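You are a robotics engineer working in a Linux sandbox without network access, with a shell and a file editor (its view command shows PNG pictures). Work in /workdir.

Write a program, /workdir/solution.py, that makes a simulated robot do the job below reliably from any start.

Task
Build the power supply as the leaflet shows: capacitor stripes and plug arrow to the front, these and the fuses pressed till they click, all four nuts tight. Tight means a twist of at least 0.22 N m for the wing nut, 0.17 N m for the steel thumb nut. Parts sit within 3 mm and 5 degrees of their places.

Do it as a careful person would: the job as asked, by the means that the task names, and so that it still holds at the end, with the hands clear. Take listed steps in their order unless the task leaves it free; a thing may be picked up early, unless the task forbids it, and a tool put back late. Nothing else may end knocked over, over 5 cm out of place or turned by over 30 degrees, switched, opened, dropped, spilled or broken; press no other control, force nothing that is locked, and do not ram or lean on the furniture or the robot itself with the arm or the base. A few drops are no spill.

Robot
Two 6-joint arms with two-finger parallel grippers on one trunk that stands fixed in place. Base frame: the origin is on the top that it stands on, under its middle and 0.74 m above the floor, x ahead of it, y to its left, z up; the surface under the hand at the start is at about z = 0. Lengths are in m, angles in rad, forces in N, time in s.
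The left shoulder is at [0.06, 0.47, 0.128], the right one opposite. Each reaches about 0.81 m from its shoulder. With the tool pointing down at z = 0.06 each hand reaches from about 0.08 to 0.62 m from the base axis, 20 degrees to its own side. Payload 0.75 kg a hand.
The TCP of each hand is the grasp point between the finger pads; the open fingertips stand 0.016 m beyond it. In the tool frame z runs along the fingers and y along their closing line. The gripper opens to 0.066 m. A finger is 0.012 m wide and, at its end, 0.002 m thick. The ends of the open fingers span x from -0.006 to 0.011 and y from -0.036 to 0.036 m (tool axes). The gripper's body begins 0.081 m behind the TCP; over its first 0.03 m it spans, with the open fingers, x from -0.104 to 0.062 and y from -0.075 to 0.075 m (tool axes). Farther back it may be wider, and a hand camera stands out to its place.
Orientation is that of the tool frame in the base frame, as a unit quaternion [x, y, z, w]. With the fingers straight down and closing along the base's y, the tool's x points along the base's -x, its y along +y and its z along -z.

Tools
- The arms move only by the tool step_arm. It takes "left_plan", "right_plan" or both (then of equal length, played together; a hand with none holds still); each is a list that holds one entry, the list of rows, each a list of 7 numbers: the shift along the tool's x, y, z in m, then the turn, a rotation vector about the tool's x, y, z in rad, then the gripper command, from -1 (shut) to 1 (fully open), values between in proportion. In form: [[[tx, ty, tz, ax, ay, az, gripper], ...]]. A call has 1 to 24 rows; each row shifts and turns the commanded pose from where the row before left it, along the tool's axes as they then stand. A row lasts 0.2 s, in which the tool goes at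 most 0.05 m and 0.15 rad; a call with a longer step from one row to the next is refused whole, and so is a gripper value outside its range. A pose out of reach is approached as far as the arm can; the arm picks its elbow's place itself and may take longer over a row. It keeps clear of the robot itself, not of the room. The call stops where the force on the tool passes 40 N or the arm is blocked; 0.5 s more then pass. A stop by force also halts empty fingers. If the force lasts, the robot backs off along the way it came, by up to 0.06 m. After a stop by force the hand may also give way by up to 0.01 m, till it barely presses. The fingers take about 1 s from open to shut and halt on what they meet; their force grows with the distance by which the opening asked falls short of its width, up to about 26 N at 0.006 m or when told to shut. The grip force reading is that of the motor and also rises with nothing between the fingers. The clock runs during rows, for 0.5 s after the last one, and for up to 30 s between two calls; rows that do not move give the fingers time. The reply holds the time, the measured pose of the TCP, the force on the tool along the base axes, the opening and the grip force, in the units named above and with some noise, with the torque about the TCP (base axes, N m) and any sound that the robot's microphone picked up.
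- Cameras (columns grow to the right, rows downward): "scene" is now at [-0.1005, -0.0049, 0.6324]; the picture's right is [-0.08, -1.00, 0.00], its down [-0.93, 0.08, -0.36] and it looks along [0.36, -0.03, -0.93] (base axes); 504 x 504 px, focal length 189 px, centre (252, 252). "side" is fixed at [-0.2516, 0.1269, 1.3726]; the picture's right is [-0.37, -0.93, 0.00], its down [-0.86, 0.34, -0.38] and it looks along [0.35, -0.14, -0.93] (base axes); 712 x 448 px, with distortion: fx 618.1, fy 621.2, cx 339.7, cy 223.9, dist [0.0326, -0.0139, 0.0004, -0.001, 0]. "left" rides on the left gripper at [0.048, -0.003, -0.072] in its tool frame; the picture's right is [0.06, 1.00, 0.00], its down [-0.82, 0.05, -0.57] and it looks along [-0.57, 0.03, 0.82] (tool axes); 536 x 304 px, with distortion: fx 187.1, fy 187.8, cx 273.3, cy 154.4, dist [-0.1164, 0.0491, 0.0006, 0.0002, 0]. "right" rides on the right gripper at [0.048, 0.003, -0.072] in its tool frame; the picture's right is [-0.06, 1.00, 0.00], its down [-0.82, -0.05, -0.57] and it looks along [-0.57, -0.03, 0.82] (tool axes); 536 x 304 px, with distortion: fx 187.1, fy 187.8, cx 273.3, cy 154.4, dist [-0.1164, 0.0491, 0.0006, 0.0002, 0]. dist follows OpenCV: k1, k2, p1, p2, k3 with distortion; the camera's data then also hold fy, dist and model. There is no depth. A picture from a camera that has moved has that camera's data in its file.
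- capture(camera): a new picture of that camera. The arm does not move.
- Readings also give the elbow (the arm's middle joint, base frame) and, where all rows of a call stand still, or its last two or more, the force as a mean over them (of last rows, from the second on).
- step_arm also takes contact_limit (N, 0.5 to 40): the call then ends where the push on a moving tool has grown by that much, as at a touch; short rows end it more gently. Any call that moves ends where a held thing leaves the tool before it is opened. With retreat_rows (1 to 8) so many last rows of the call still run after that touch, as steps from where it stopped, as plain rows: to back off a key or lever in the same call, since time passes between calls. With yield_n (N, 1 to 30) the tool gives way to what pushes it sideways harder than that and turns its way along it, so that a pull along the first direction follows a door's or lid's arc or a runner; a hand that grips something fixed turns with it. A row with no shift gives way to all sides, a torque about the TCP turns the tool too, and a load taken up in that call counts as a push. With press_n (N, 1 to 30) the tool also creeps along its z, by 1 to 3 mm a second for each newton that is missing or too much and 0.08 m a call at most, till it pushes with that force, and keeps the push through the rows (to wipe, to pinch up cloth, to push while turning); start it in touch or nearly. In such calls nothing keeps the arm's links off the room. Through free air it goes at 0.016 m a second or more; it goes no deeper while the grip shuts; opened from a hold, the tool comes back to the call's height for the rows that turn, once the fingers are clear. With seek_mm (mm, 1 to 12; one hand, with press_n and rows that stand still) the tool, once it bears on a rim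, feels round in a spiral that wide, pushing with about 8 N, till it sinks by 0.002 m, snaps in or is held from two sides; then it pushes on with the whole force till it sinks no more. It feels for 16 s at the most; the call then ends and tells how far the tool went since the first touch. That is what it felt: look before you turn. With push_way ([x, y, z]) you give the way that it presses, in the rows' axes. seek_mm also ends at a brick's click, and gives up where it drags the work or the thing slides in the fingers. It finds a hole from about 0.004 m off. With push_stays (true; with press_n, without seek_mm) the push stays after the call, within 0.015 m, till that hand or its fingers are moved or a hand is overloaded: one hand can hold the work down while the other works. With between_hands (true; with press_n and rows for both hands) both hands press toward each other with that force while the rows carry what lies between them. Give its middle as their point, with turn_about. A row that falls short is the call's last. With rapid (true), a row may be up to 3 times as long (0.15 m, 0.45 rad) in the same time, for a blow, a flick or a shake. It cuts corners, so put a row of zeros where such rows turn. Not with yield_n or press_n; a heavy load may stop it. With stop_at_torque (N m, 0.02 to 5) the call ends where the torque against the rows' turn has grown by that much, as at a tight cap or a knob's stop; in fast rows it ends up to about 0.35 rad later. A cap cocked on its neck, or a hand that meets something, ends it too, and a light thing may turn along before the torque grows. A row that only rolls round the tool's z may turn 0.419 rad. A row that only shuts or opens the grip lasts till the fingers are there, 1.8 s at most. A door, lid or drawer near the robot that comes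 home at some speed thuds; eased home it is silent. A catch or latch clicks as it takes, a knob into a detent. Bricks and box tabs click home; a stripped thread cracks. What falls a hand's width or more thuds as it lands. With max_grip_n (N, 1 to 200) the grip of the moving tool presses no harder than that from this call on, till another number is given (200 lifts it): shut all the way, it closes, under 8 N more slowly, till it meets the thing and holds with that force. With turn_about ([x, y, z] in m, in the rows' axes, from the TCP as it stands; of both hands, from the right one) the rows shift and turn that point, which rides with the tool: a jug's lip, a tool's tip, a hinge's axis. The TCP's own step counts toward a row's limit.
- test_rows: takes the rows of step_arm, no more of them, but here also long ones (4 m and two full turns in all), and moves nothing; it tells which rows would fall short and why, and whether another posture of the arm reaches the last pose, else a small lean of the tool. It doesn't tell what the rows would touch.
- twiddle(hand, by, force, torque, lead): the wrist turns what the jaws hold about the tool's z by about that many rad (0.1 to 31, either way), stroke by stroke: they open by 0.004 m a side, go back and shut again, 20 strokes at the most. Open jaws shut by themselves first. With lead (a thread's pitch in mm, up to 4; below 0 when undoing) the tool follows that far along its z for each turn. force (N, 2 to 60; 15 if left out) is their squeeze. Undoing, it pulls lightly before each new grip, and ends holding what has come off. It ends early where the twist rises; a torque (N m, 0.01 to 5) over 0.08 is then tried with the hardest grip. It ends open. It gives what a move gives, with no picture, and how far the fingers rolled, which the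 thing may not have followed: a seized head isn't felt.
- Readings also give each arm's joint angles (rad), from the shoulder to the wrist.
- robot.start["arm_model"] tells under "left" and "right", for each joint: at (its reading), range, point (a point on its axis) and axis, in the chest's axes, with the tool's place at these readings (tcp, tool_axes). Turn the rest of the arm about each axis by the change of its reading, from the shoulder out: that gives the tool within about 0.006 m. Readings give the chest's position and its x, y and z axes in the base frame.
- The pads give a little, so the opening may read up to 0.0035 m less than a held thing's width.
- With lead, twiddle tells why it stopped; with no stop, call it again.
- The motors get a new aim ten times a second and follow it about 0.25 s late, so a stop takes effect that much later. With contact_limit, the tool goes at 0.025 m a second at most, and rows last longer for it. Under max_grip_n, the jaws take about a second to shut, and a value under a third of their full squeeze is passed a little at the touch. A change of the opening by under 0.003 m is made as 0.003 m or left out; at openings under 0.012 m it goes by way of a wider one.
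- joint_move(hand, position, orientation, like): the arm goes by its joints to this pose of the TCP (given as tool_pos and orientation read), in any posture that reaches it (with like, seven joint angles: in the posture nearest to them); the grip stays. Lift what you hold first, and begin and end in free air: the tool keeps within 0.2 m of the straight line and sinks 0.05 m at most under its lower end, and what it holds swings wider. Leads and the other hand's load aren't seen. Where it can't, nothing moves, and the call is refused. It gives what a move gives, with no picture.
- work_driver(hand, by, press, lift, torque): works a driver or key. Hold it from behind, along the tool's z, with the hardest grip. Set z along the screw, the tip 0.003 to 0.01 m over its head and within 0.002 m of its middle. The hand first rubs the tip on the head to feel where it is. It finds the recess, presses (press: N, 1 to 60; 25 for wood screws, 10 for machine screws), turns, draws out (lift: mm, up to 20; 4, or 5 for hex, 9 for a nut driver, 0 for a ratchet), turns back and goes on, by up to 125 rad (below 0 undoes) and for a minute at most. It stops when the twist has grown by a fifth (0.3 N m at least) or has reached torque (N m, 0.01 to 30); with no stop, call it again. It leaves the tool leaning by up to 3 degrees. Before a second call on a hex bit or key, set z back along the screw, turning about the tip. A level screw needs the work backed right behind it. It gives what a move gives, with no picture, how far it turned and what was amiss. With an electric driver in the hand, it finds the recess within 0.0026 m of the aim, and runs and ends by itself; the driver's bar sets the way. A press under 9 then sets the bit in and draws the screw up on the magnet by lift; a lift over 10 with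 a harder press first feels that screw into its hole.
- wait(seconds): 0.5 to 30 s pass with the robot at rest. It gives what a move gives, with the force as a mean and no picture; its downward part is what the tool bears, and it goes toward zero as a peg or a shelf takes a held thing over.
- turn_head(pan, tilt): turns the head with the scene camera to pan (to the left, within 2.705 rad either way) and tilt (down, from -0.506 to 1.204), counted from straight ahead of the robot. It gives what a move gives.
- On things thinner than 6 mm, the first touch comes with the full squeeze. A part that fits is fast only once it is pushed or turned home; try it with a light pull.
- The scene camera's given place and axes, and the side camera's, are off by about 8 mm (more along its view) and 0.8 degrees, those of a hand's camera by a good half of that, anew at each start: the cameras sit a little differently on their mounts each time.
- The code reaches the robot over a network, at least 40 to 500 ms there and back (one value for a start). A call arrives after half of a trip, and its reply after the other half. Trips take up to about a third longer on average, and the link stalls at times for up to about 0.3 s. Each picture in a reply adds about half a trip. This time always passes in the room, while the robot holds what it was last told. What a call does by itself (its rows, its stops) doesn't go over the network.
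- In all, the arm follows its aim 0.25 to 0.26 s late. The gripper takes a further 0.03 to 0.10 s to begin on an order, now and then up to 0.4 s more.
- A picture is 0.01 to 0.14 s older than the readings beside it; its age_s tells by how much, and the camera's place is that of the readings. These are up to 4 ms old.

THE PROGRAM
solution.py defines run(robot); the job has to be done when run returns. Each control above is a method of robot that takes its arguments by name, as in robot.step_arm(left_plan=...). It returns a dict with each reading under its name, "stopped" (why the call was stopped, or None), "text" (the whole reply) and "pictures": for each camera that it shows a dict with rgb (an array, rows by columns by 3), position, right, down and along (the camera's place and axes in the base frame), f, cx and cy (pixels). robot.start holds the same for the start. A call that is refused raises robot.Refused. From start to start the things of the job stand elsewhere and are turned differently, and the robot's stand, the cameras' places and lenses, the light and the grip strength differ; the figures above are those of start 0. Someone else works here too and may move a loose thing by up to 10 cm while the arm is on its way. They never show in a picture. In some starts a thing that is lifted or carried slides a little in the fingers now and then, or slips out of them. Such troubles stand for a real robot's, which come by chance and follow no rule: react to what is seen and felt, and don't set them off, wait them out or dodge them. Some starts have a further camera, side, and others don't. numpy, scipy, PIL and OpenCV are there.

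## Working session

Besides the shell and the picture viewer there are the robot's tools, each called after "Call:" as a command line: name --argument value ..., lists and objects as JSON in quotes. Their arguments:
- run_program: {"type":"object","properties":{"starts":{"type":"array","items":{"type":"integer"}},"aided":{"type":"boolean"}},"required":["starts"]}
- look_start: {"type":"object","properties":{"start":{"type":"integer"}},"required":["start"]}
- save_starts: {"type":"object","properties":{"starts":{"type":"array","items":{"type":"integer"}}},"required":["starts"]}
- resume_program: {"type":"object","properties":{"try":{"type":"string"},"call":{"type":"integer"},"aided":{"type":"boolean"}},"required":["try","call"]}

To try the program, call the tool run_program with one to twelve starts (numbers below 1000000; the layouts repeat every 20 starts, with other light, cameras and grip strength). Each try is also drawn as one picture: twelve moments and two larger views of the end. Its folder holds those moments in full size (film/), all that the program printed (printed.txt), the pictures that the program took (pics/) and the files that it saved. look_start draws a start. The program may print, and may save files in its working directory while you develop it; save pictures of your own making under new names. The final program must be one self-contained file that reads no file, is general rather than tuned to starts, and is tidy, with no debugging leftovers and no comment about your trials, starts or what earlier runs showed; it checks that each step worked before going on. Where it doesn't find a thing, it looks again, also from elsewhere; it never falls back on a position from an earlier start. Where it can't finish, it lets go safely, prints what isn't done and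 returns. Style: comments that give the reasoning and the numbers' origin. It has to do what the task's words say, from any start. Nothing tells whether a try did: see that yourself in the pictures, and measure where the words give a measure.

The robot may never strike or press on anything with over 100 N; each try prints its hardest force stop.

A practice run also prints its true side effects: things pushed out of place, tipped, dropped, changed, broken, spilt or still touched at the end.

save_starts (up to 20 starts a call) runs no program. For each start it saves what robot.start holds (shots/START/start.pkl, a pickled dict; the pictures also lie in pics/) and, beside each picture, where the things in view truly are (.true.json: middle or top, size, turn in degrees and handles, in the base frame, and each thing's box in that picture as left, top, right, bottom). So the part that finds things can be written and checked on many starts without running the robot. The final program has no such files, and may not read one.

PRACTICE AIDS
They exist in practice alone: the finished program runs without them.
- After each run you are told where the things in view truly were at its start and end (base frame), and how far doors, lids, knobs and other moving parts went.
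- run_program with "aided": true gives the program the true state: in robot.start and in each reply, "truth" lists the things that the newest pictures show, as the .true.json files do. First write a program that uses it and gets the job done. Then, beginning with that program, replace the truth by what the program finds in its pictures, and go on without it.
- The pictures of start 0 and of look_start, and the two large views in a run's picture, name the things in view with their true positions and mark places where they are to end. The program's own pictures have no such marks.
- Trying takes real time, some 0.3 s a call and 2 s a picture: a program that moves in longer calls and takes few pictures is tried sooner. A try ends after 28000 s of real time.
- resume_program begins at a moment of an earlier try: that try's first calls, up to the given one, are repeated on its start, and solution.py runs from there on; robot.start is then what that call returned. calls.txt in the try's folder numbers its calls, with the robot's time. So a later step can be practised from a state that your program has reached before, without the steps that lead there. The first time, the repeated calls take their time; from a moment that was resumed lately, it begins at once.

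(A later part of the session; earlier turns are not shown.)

View /tmp/m.png

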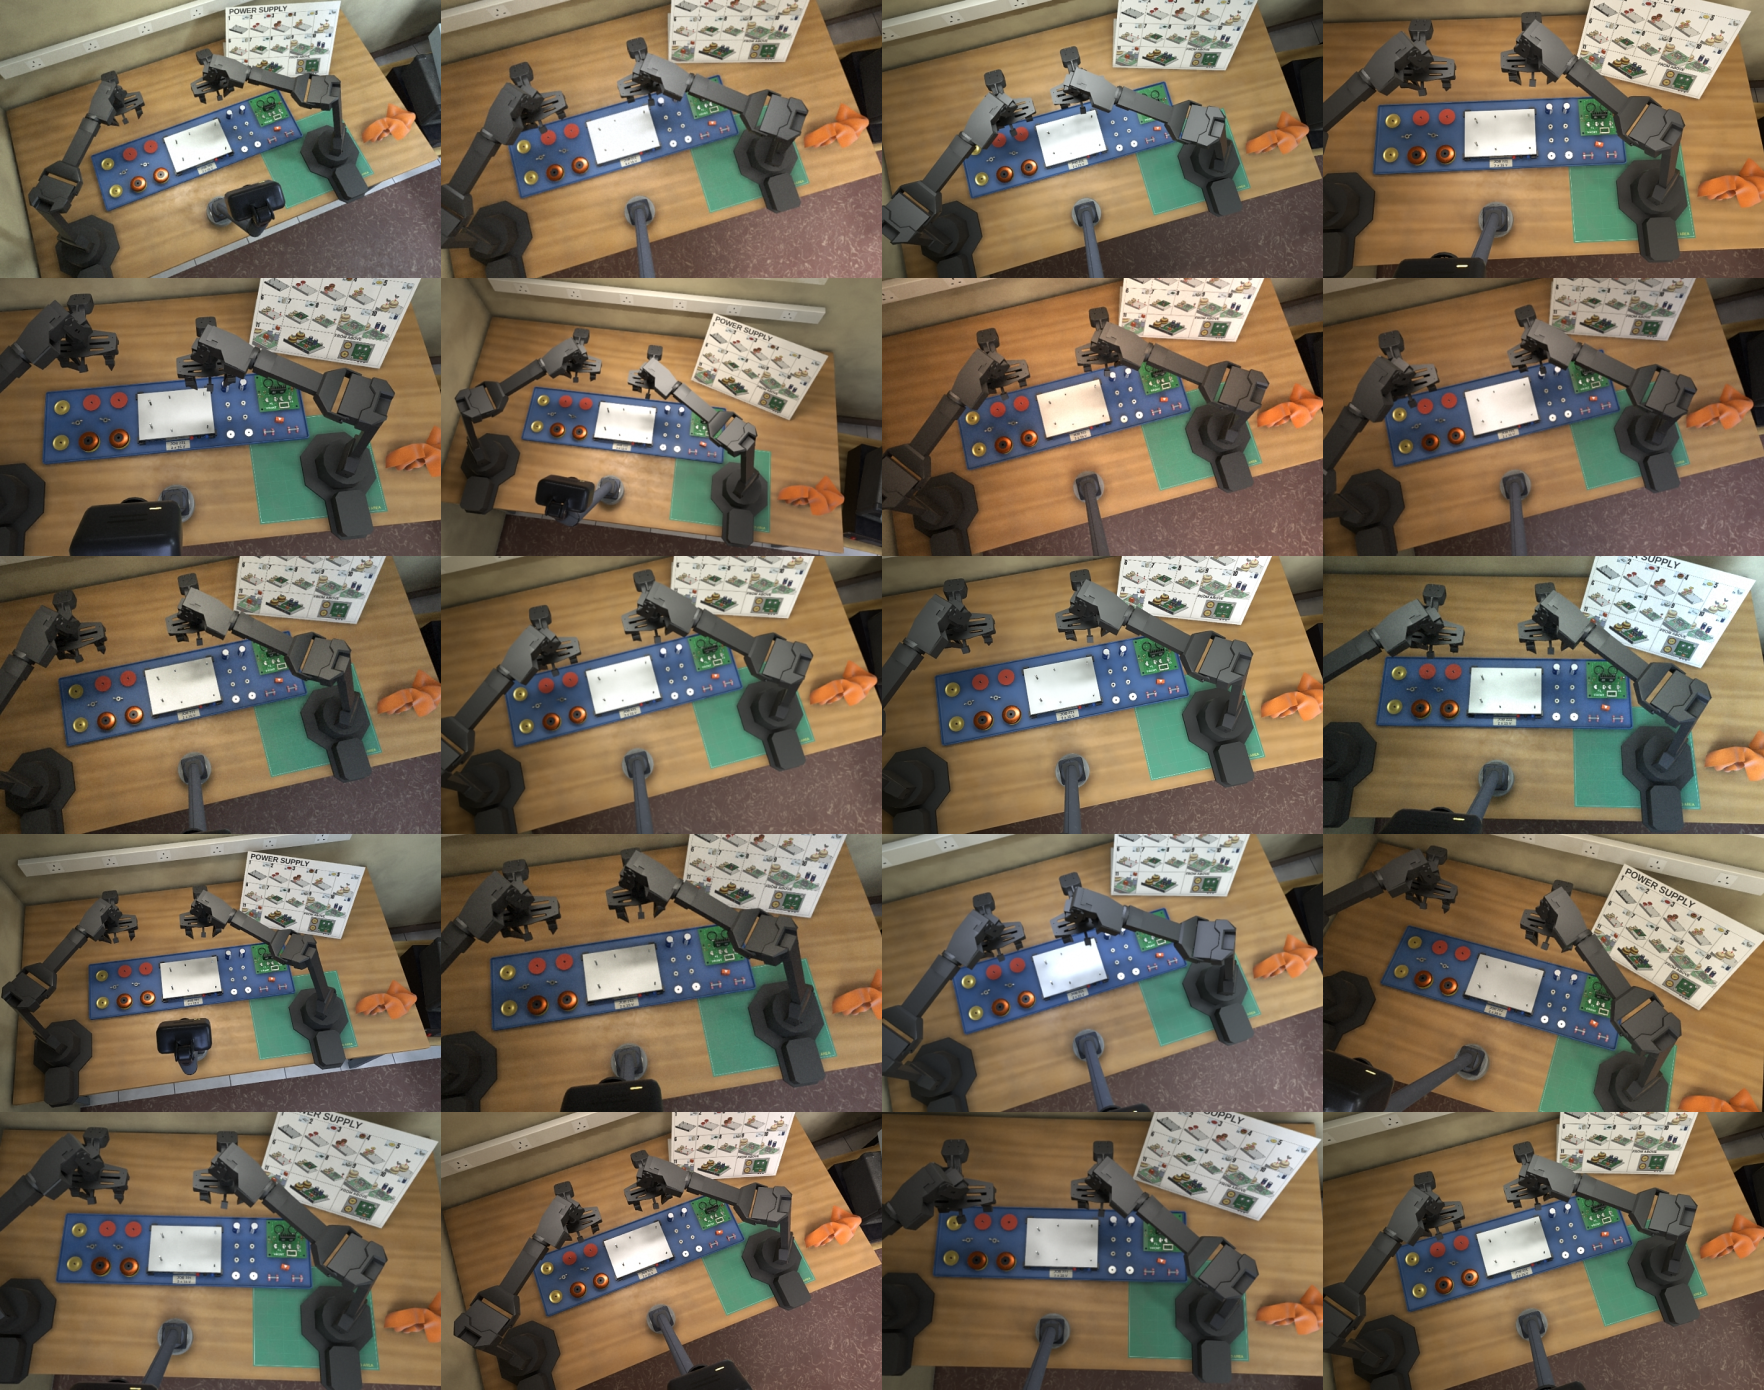

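View /tmp/a.png

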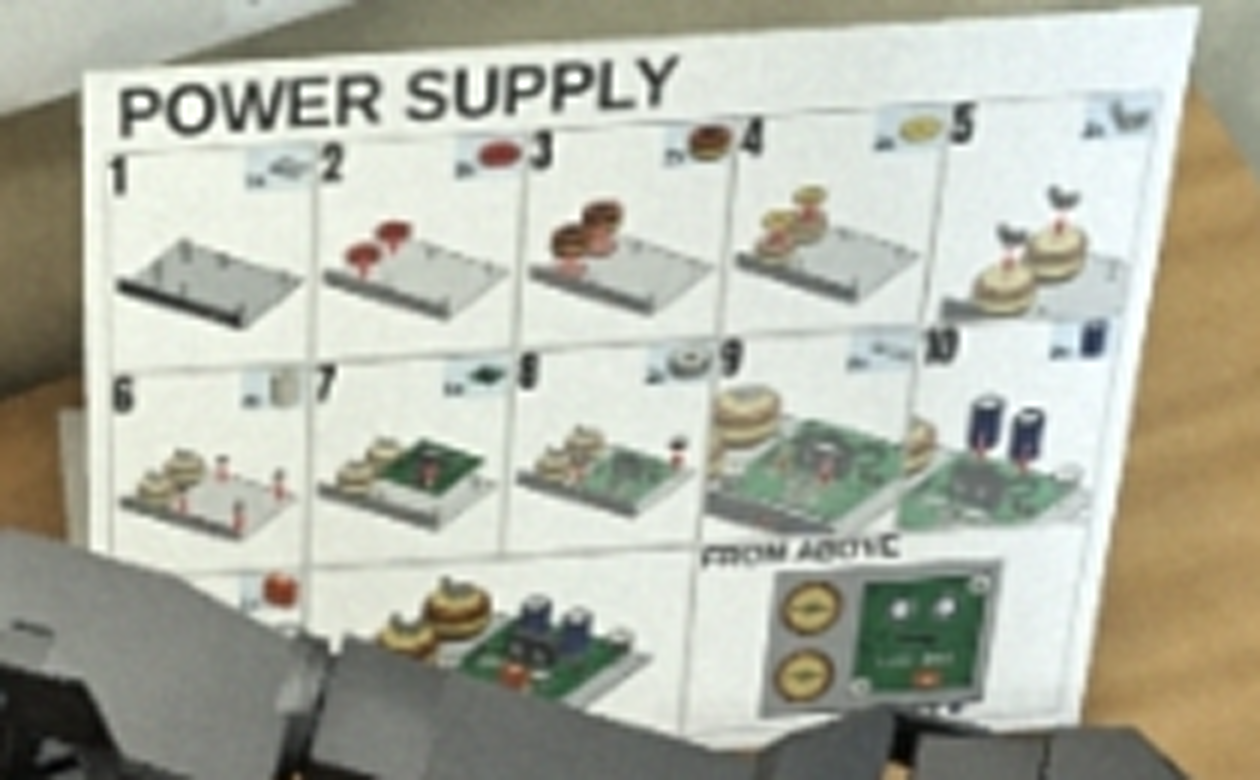

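View /tmp/b.png

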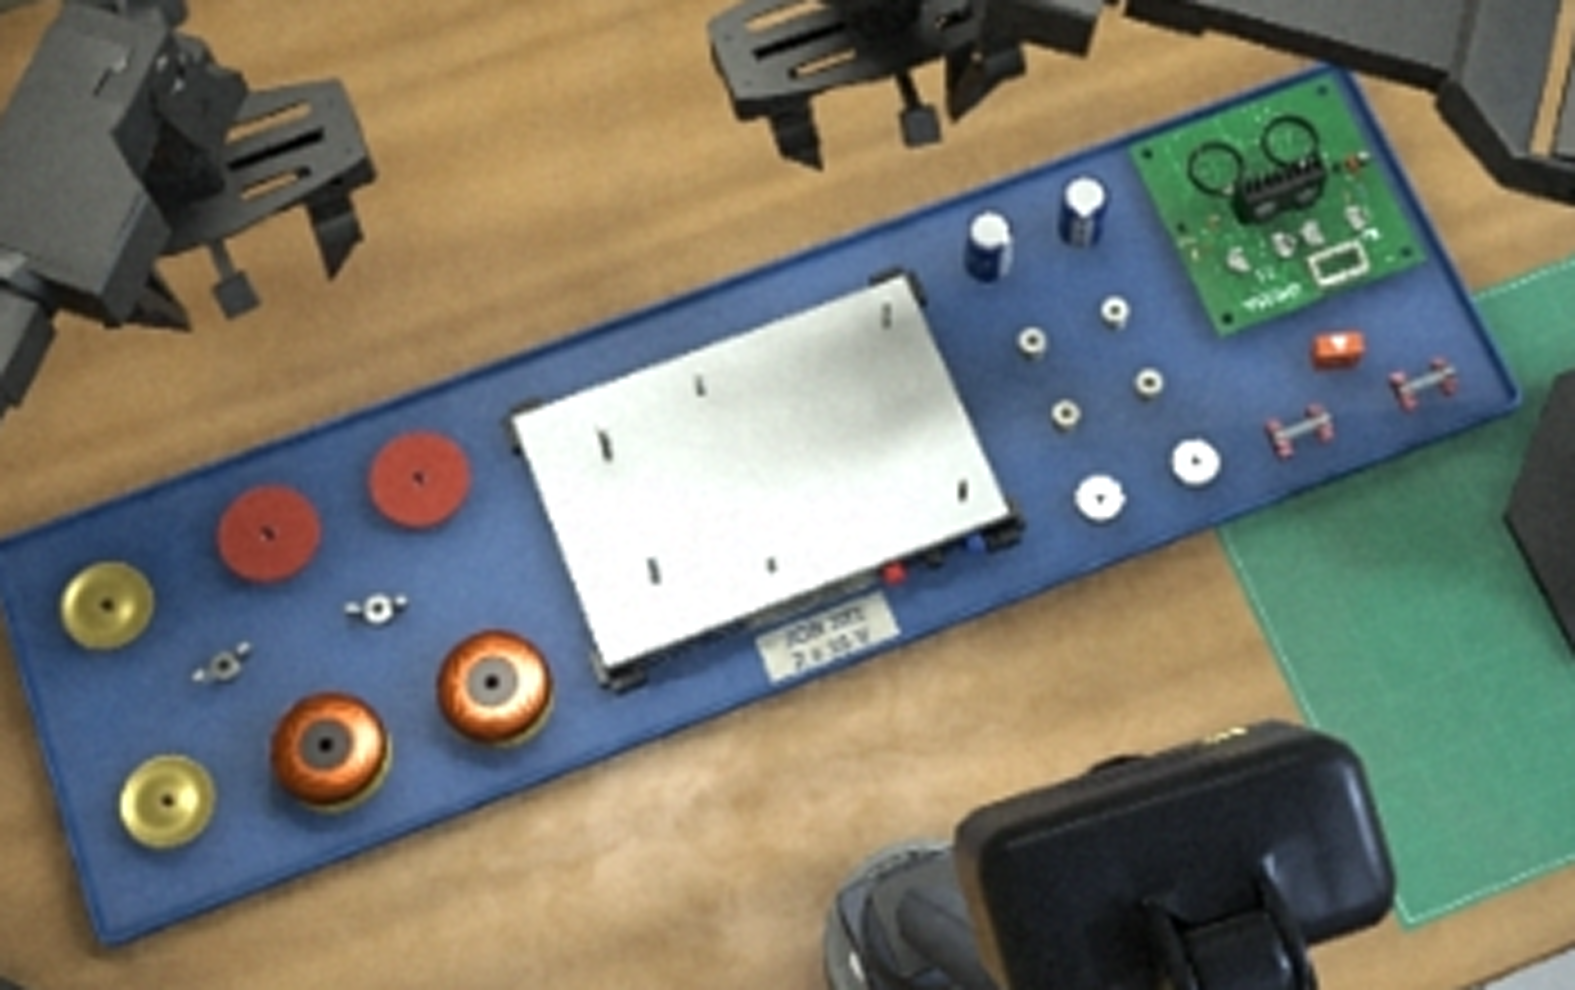

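```bash
mkdir -p /workdir/dev && cd /workdir && cat > solution.py <<'EOF'
import numpy as np, time, pickle
from scipy.spatial.transform import Rotation as Rot
DOWN=np.diag([-1.,1,-1])
def Rz(a): return Rot.from_rotvec([0,0,a]).as_matrix()
def Ry(a): return Rot.from_rotvec([0,a,0]).as_matrix()
class Arm:
    def __init__(s,robot,h):
        s.r=robot; s.h=h; s.upd(robot.start); s.cp,s.cR=s.p.copy(),s.R.copy(); s.g=1
    def upd(s,o):
        s.o=o; s.p=np.array(o[s.h+'_tool_pos']); s.R=Rot.from_quat(o[s.h+'_orientation']).as_matrix()
    def go(s,p,R,g=None,**kw):
        if g is not None: s.g=g
        p=np.array(p,float)
        rv=Rot.from_matrix(s.cR.T@R).as_rotvec()
        n=int(max(1,np.ceil(np.linalg.norm(p-s.cp)/0.03),np.ceil(np.linalg.norm(rv)/0.12)))
        rows=[];Rc=s.cR
        for i in range(n):
            rows.append([*map(float,Rc.T@(p-s.cp)/n),*map(float,rv/n),s.g]); Rc=Rc@Rot.from_rotvec(rv/n).as_matrix()
        t=time.time()
        o=s.r.step_arm(**{s.h+'_plan':[rows]},**kw); s.upd(o)
        s.cp,s.cR=p,R
        print(s.h,'go',p,'err',np.round((s.p-p)*1e3,1),np.round(np.degrees(Rot.from_matrix(s.R@R.T).as_rotvec()),2),o['stopped'],o[s.h+'_contact_force'],'t',o['time_s'],'real',round(time.time()-t,2),list(o.get('pictures',{})))
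        return o
def run(robot):
    print([a for a in dir(robot) if not a.startswith('_')])
    L,R=Arm(robot,'left'),Arm(robot,'right')
    log=[]
    def cap(a):
        t=time.time()
        o=robot.capture(camera=a.h); log.append((a.h,o)); print('cap',len(log)-1,round(time.time()-t,2),o['time_s'])
        return o
    o=R.go([0.33,-0.25,0.22],DOWN); print(o['text'])
    o=cap(R); print(o['text']); print(o.get('truth'))
    R.go([0.33,-0.25,0.22],DOWN)
    R.go([0.33,-0.25,0.22],DOWN)
    R.go([0.40,-0.38,0.17],Rz(-0.35)@Ry(-0.4)@DOWN); cap(R)
    R.go([0.28,-0.33,0.12],DOWN); cap(R)
    R.go([0.30,-0.33,0.075],DOWN); cap(R)
    R.go([0.26,-0.33,0.075],DOWN); cap(R)
    R.go([0.20,-0.33,0.06],DOWN); cap(R)
    R.go([0.19,-0.2,0.06],DOWN); cap(R)
    R.go([0.25,-0.2,0.06],DOWN); cap(R)
    R.go([0.32,-0.2,0.085],DOWN); cap(R)
    R.go([0.25,-0.05,0.12],DOWN); cap(R)
    R.go([0.30,-0.25,0.2],DOWN)
    L.go([0.25,0.05,0.12],DOWN); cap(L)
    L.go([0.22,0.2,0.12],DOWN); cap(L)
    L.go([0.26,0.22,0.07],DOWN); cap(L)
    L.go([0.31,0.28,0.06],DOWN); cap(L)
    L.go([0.31,0.28,0.1],DOWN,0); cap(L)
    L.go([0.31,0.28,0.1],DOWN,-1); cap(L)
    pickle.dump(log,open('log.pkl','wb'))
EOF
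```

```text
(no output)
```

Call:
run_program --starts '[0]' --aided true

```text
start 0: the program crashed; ended at 2 s after 2 calls; force stops 0; side effects: none; picture: runs/003_start0/film.png
truly, at the start (base frame, m): red rubber pad middle [0.327, 0.235, 0.016], turned -90.0 degrees; ring transformer middle [0.203, 0.24, 0.019], turned -90.0 degrees; clamp disc middle [0.32, 0.323, 0.016], turned -90.0 degrees; red rubber pad middle [0.327, 0.153, 0.016], turned -90.0 degrees; ring transformer middle [0.203, 0.153, 0.019], turned -90.0 degrees; clamp disc middle [0.21, 0.323, 0.016], turned -90.0 degrees; white spacer middle [0.28, -0.175, 0.012], turned -90.0 degrees; white spacer middle [0.235, -0.175, 0.012], turned -90.0 degrees; white spacer middle [0.28, -0.223, 0.012], turned -90.0 degrees; white spacer middle [0.235, -0.223, 0.012], turned -90.0 degrees; regulator board middle [0.307, -0.33, 0.031], turned -90.0 degrees; wing nut middle [0.268, 0.277, 0.014], turned -78.0 degrees; wing nut middle [0.268, 0.195, 0.014], turned -103.0 degrees; steel thumb nut middle [0.185, -0.173, 0.012], turned -90.0 degrees; steel thumb nut middle [0.185, -0.227, 0.012], turned -90.0 degrees; blue capacitor middle [0.337, -0.173, 0.025], turned -55.0 degrees
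truly, at the end (base frame, m): red rubber pad middle [0.327, 0.235, 0.016], turned -90.0 degrees; ring transformer middle [0.203, 0.24, 0.019], turned -90.0 degrees; clamp disc middle [0.32, 0.323, 0.016], turned -90.0 degrees; red rubber pad middle [0.327, 0.153, 0.016], turned -90.0 degrees; ring transformer middle [0.203, 0.153, 0.019], turned -90.0 degrees; clamp disc middle [0.21, 0.323, 0.016], turned -90.0 degrees; white spacer middle [0.28, -0.175, 0.012], turned -90.0 degrees; white spacer middle [0.235, -0.175, 0.012], turned -90.0 degrees; white spacer middle [0.28, -0.223, 0.012], turned -90.0 degrees; white spacer middle [0.235, -0.223, 0.012], turned -90.0 degrees; regulator board middle [0.307, -0.33, 0.031], turned -90.0 degrees; wing nut middle [0.268, 0.277, 0.014], turned -78.0 degrees; wing nut middle [0.268, 0.195, 0.014], turned -103.0 degrees; steel thumb nut middle [0.185, -0.173, 0.012], turned -90.0 degrees; steel thumb nut middle [0.185, -0.227, 0.012], turned -90.0 degrees; blue capacitor middle [0.337, -0.173, 0.025], turned -55.0 degrees
['Refused', 'start']
right go [ 0.33 -0.25  0.22] err [ 1.8  1.6 -2.1] [-0.11  0.46  0.  ] None [3.3, 1.9, 1.9] t 1.6 real 2.23 []
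time_s: 1.6
left_tool_pos: [0.3678, 0.1983, 0.2188]
left_orientation: [0.002, 1.0, 0.006, -0.004]
left_contact_force: [1.1, -0.6, 1.0]
left_torque: [0.02, 0.01, -0.06]
left_grip_width: 0.0659
left_gripper_force: 0.1
left_joint angles: [0.724, 0.185, 0.0, 1.365, -0.002, 1.607, 0.719]
left_elbow: [0.145, 0.3949, 0.4118]
right_tool_pos: [0.3318, -0.2484, 0.2179]
right_orientation: [0.0, 1.0, -0.001, -0.004]
right_contact_force: [3.3, 1.9, 1.9]
right_torque: [-0.05, 0.08, -0.02]
right_grip_width: 0.0659
right_gripper_force: 0.1
right_joint angles: [0.682, -0.023, 0.0, 1.634, 0.003, 1.539, 0.681]
right_elbow: [0.1009, -0.4369, 0.429]
right joints allow a turn about the tool's z of: [2.269, -3.665]
chest position: [0.0001, 0.0001, 0.1279]
chest axes: [[1.0, 0.0, 0.0], [0.0, 1.0, 0.0], [0.0, 0.0, 1.0]]
head pan, tilt: [-0.082, 1.201]
Traceback (most recent call last):
  File "solution.py", line 33, in run
    o=cap(R); print(o['text']); print(o.get('truth'))
  File "solution.py", line 30, in cap
    o=robot.capture(camera=a.h); log.append((a.h,o)); print('cap',len(log)-1,round(time.time()-t,2),o['time_s'])
                                                                                                    ~^^^^^^^^^^
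KeyError: 'time_s'
```

```bash
cd /workdir && sed -i "s/log.append((a.h,o)); print('cap',len(log)-1,round(time.time()-t,2),o\['time_s'\])/log.append((a.h,o,a.o)); print('cap',len(log)-1,round(time.time()-t,2),list(o))/" solution.py && sed -i "s/print(o.get('truth'))/print(str(o.get('truth'))[:1500])/" solution.py
```

```text
(no output)
```

Call:
run_program --starts '[0]' --aided true

```text
start 0: the program ran to its end; ended at 28 s after 35 calls; force stops 0; side effects: none; picture: runs/004_start0/film.png
truly, at the start (base frame, m): red rubber pad middle [0.327, 0.235, 0.016], turned -90.0 degrees; ring transformer middle [0.203, 0.24, 0.019], turned -90.0 degrees; clamp disc middle [0.32, 0.323, 0.016], turned -90.0 degrees; red rubber pad middle [0.327, 0.153, 0.016], turned -90.0 degrees; ring transformer middle [0.203, 0.153, 0.019], turned -90.0 degrees; clamp disc middle [0.21, 0.323, 0.016], turned -90.0 degrees; white spacer middle [0.28, -0.175, 0.012], turned -90.0 degrees; white spacer middle [0.235, -0.175, 0.012], turned -90.0 degrees; white spacer middle [0.28, -0.223, 0.012], turned -90.0 degrees; white spacer middle [0.235, -0.223, 0.012], turned -90.0 degrees; regulator board middle [0.307, -0.33, 0.031], turned -90.0 degrees; wing nut middle [0.268, 0.277, 0.014], turned -78.0 degrees; wing nut middle [0.268, 0.195, 0.014], turned -103.0 degrees; steel thumb nut middle [0.185, -0.173, 0.012], turned -90.0 degrees; steel thumb nut middle [0.185, -0.227, 0.012], turned -90.0 degrees; blue capacitor middle [0.337, -0.173, 0.025], turned -55.0 degrees
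truly, at the end (base frame, m): red rubber pad middle [0.327, 0.235, 0.016], turned -90.0 degrees; ring transformer middle [0.203, 0.24, 0.019], turned -90.0 degrees; clamp disc middle [0.32, 0.323, 0.016], turned -90.0 degrees; red rubber pad middle [0.327, 0.153, 0.016], turned -90.0 degrees; ring transformer middle [0.203, 0.153, 0.019], turned -90.0 degrees; clamp disc middle [0.21, 0.323, 0.016], turned -90.0 degrees; white spacer middle [0.28, -0.175, 0.012], turned -90.0 degrees; white spacer middle [0.235, -0.175, 0.012], turned -90.0 degrees; white spacer middle [0.28, -0.223, 0.012], turned -90.0 degrees; white spacer middle [0.235, -0.223, 0.012], turned -90.0 degrees; regulator board middle [0.307, -0.33, 0.031], turned -90.0 degrees; wing nut middle [0.268, 0.277, 0.014], turned -78.0 degrees; wing nut middle [0.268, 0.195, 0.014], turned -103.0 degrees; steel thumb nut middle [0.185, -0.173, 0.012], turned -90.0 degrees; steel thumb nut middle [0.185, -0.227, 0.012], turned -90.0 degrees; blue capacitor middle [0.337, -0.173, 0.025], turned -55.0 degrees
ht go [ 0.28 -0.33  0.12] err [2.5 1.2 0. ] [ 0.34 -0.46 -0.34] None [2.9, 1.8, -0.2] t 6.8 real 2.33 []
cap 2 0.53 ['stopped', 'text', 'taken', 'truth', 'pictures']
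right go [ 0.3   -0.33   0.075] err [0.3 2.4 4. ] [ 0.57 -0.46  0.  ] None [0.5, 0.8, 1.4] t 7.9 real 1.27 []
cap 3 0.55 ['stopped', 'text', 'taken', 'truth', 'pictures']
right go [ 0.26  -0.33   0.075] err [1.9 1.3 0.4] [0.23 0.11 0.11] None [3.2, 1.9, 0.2] t 9.0 real 1.44 []
cap 4 0.47 ['stopped', 'text', 'taken', 'truth', 'pictures']
right go [ 0.2  -0.33  0.06] err [2.1 1.5 1.1] [0.34 0.   0.  ] None [2.6, 2.8, 1.0] t 10.3 real 1.68 []
cap 5 0.86 ['stopped', 'text', 'taken', 'truth', 'pictures']
right go [ 0.19 -0.2   0.06] err [-0.1 -2.5  0.9] [ 0.34 -0.23  0.  ] None [-0.7, -3.6, -0.9] t 12.0 real 2.05 []
cap 6 0.52 ['stopped', 'text', 'taken', 'truth', 'pictures']
right go [ 0.25 -0.2   0.06] err [-1.6 -1.9  1.3] [ 0.23 -0.34 -0.11] None [-1.5, -3.4, -1.1] t 13.1 real 1.49 []
cap 7 0.56 ['stopped', 'text', 'taken', 'truth', 'pictures']
right go [ 0.32  -0.2    0.085] err [-1.5 -1.1  1.4] [ 0.23 -0.23 -0.11] None [-2.8, -3.4, -0.4] t 14.4 real 1.4 []
cap 8 0.46 ['stopped', 'text', 'taken', 'truth', 'pictures']
right go [ 0.25 -0.05  0.12] err [-1.4 -2.1  1. ] [ 0.   -0.11  0.23] None [-1.3, -4.4, -0.1] t 16.3 real 2.12 []
cap 9 0.68 ['stopped', 'text', 'taken', 'truth', 'pictures']
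right go [ 0.3  -0.25  0.2 ] err [ 0.2  2.4 -1.4] [ 0.    0.   -0.11] None [3.1, 2.4, 0.6] t 18.6 real 2.7 []
left go [0.25 0.05 0.12] err [-1.7  2.6  1. ] [ 0.57  0.   -0.11] None [-1.7, 3.5, 0.2] t 20.8 real 2.6 []
cap 10 0.57 ['stopped', 'text', 'taken', 'truth', 'pictures']
left go [0.22 0.2  0.12] err [ 0.5 -0.9 -1. ] [0.46 0.   0.  ] None [1.0, -4.3, 0.9] t 22.7 real 2.45 []
cap 11 0.59 ['stopped', 'text', 'taken', 'truth', 'pictures']
left go [0.26 0.22 0.07] err [-0.1 -0.1  5.1] [-0.34 -0.57  0.  ] None [0.1, -0.1, 0.8] t 24.0 real 1.58 []
cap 12 0.46 ['stopped', 'text', 'taken', 'truth', 'pictures']
left go [0.31 0.28 0.06] err [ 0.3 -1.1  4.4] [-0.34 -0.46  0.  ] None [0.2, -1.2, 1.2] t 25.3 real 1.96 []
cap 13 0.48 ['stopped', 'text', 'taken', 'truth', 'pictures']
left go [0.31 0.28 0.1 ] err [-2.5  1.3 -5. ] [ 0.23  0.34 -0.11] None [0.8, -0.2, -2.1] t 26.4 real 1.0 []
cap 14 0.43 ['stopped', 'text', 'taken', 'truth', 'pictures']
left go [0.31 0.28 0.1 ] err [-2.7  1.  -3.4] [ 0.11  0.69 -0.23] None [0.2, -0.7, -1.9] t 27.7 real 1.07 []
cap 15 0.58 ['stopped', 'text', 'taken', 'truth', 'pictures']
```

```bash
cd /workdir; ls runs/004_start0 runs/004_start0/*/; sed -n 22,45p runs/004_start0/printed.txt | cut -c1-900; head -5 runs/004_start0/calls.txt | cut -c1-300
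cat > dev/mont.py <<'EOF'
import sys,cv2,numpy as np
def mont(ims,cols,scale,out,labels=None):
    o=[]
    for i,im in enumerate(ims):
        im=cv2.resize(im,None,fx=scale,fy=scale,interpolation=cv2.INTER_CUBIC if scale>1 else cv2.INTER_AREA)
        if labels: cv2.putText(im,str(labels[i]),(4,16),0,0.55,(0,255,255),1,cv2.LINE_AA)
        o.append(im)
    H=max(i.shape[0] for i in o);W=max(i.shape[1] for i in o)
    o=[np.pad(i,((0,H-i.shape[0]),(0,W-i.shape[1]),(0,0))) for i in o]
    while len(o)%cols:o.append(np.zeros_like(o[0]))
    cv2.imwrite(out,np.vstack([np.hstack(o[i:i+cols]) for i in range(0,len(o),cols)]))
if __name__=='__main__':
    out,cols,scale=sys.argv[1],int(sys.argv[2]),float(sys.argv[3])
    mont([cv2.imread(f) for f in sys.argv[4:]],cols,scale,out,[f.split('/')[-1][:-4] for f in sys.argv[4:]])
EOF
```

```text
runs/004_start0:
calls.txt
film
film.png
log.pkl
pics
printed.txt
solution.py

runs/004_start0/film/:
00_0s.png
01_5s.png
02_5s.png
03_10s.png
04_10s.png
05_16s.png
06_16s.png
07_23s.png
08_23s.png
09_28s.png
10_28s.png
11_28s.png

runs/004_start0/pics/:
000_left.json
000_left.png
000_right.json
000_right.png
000_scene.json
000_scene.png
000_side.json
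000_side.png
002_right.json
002_right.png
007_right.json
007_right.png
009_right.json
009_right.png
011_right.json
011_right.png
013_right.json
013_right.png
016_right.json
016_right.png
018_right.json
018_right.png
020_right.json
020_right.png
022_right.json
022_right.png
025_right.json
025_right.png
028_left.json
028_left.png
031_left.json
031_left.png
033_left.json
033_left.png
035_left.json
035_left.png
037_left.json
037_left.png
040_left.json
040_left.png
chest axes: [[1.0, 0.0, 0.0], [0.0, 1.0, 0.0], [0.0, 0.0, 1.0]]
head pan, tilt: [-0.082, 1.201]
cap 0 0.62 ['stopped', 'text', 'taken', 'truth', 'pictures']
taken
[{'name': 'red rubber pad', 'centre': [0.327, 0.235, 0.016], 'size': [0.052, 0.049, 0.003], 'yaw': -90.0, 'tilt': 0, 'foot_top_z': [0.014, 0.017]}, {'name': 'ring transformer', 'centre': [0.203, 0.24, 0.019], 'size': [0.058, 0.058, 0.028], 'yaw': -90.0, 'tilt': 0, 'foot_top_z': [0.005, 0.033]}, {'name': 'clamp disc', 'centre': [0.32, 0.323, 0.016], 'size': [0.046, 0.044, 0.003], 'yaw': -90.0, 'tilt': 0, 'foot_top_z': [0.014, 0.017]}, {'name': 'red rubber pad', 'centre': [0.327, 0.153, 0.016], 'size': [0.052, 0.049, 0.003], 'yaw': -90.0, 'tilt': 0, 'foot_top_z': [0.014, 0.017]}, {'name': 'ring transformer', 'centre': [0.203, 0.153, 0.019], 'size': [0.058, 0.058, 0.028], 'yaw': -90.0, 'tilt': 0, 'foot_top_z': [0.005, 0.033]}, {'name': 'clamp disc', 'centre': [0.21, 0.323, 0.016], 'size': [0.046, 0.044, 0.003], 'yaw': -90.0, 'tilt': 0, 'foot_top_z': [0.014, 0.017]}, {'name': 'white spacer',
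right go [ 0.33 -0.25  0.22] err [ 1.   1.5 -2.7] [ 0.    0.23 -0.11] None [2.6, 2.7, 0.9] t 2.5 real 0.86 []
right go [ 0.33 -0.25  0.22] err [ 1.   1.5 -2.7] [ 0.    0.23 -0.11] None [2.9, 3.0, 1.4] t 3.3 real 0.86 []
right go [ 0.4  -0.38  0.17] err [-0.9  2.1 -2.7] [0.49 1.17 0.12] None [3.3, 1.5, 0.4] t 5.1 real 1.98 []
cap 1 0.69 ['stopped', 'text', 'taken', 'truth', 'pictures']
right go [ 0.28 -0.33  0.12] err [2.5 1.2 0. ] [ 0.34 -0.46 -0.34] None [2.9, 1.8, -0.2] t 6.8 real 2.33 []
cap 2 0.53 ['stopped', 'text', 'taken', 'truth', 'pictures']
right go [ 0.3   -0.33   0.075] err [0.3 2.4 4. ] [ 0.57 -0.46  0.  ] None [0.5, 0.8, 1.4] t 7.9 real 1.27 []
cap 3 0.55 ['stopped', 'text', 'taken', 'truth', 'pictures']
right go [ 0.26  -0.33   0.075] err [1.9 1.3 0.4] [0.23 0.11 0.11] None [3.2, 1.9, 0.2] t 9.0 real 1.44 []
cap 4 0.47 ['stopped', 'text', 'taken', 'truth', 'pictures']
right go [ 0.2  -0.33  0.06] err [2.1 1.5 1.1] [0.34 0.   0.  ] None [2.6, 2.8, 1.0] t 10.3 real 1.68 []
cap 5 0.86 ['stopped', 'text', 'taken', 'truth', 'pictures']
right go [ 0.19 -0.2   0.06] err [-0.1 -2.5  0.9] [ 0.34 -0.23  0.  ] None [-0.7, -3.6, -0.9] t 12.0 real 2.05 []
cap 6 0.52 ['stopped', 'text', 'taken', 'truth', 'pictures']
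right go [ 0.25 -0.2   0.06] err [-1.6 -1.9  1.3] [ 0.23 -0.34 -0.11] None [-1.5, -3.4, -1.1] t 13.1 real 1.49 []
cap 7 0.56 ['stopped', 'text', 'taken', 'truth', 'pictures']
right go [ 0.32  -0.2    0.085] err [-1.5 -1.1  1.4] [ 0.23 -0.23 -0.11] None [-2.8, -3.4, -0.4] t 14.4 real 1.4 []
cap 8 0.46 ['stopped', 'text', 'taken', 'truth', 'pictures']
right go [ 0.25 -0.05  0.12] err [-1.4 -2.1  1. ] [ 0.   -0.11  0.23] None [-1.3, -4.4, -0.1] t 16.3 real 2.12 []
1 1.6 s step_arm
2 1.7 s capture
3 2.5 s step_arm
4 3.3 s step_arm
5 5.1 s step_arm
```

View /workdir/runs/004_start0/film.png

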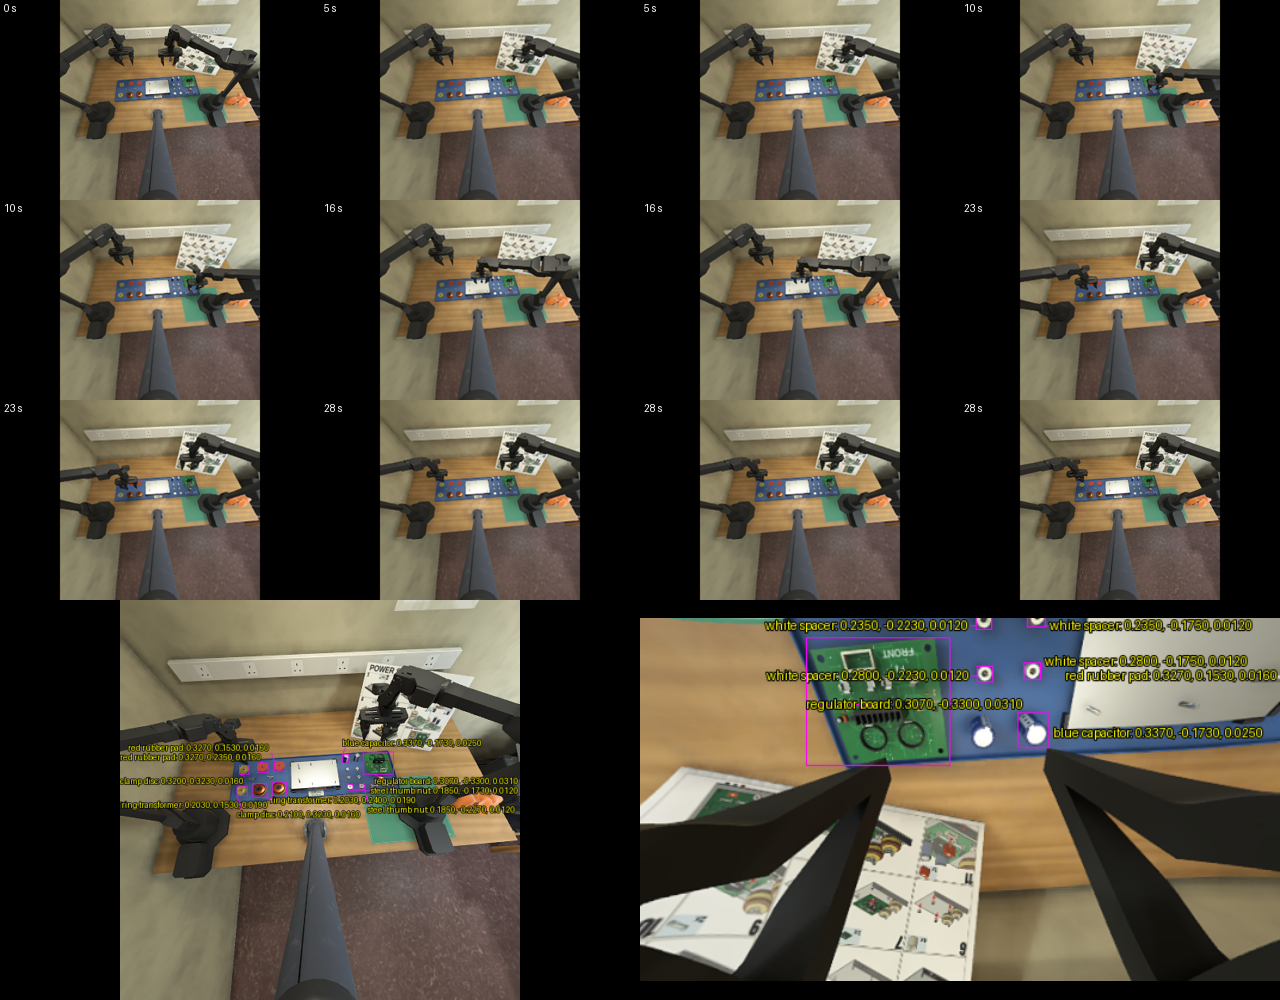

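```bash
cd /workdir && python3 -c "
import sys;sys.path.insert(0,'dev')
from mont import *
import pickle
log=pickle.load(open('runs/004_start0/log.pkl','rb'))
g=lambda i:np.ascontiguousarray(log[i][1]['pictures'][log[i][0]]['rgb'][::-1,::-1,::-1])
mont([g(i) for i in (1,2,3,4)],2,1.8,'/tmp/a.png')
mont([g(i) for i in (5,6,8,9)],2,1.8,'/tmp/b.png')
mont([g(i) for i in (10,11,13,15)],2,1.8,'/tmp/c.png')
"
```

```text
(no output)
```

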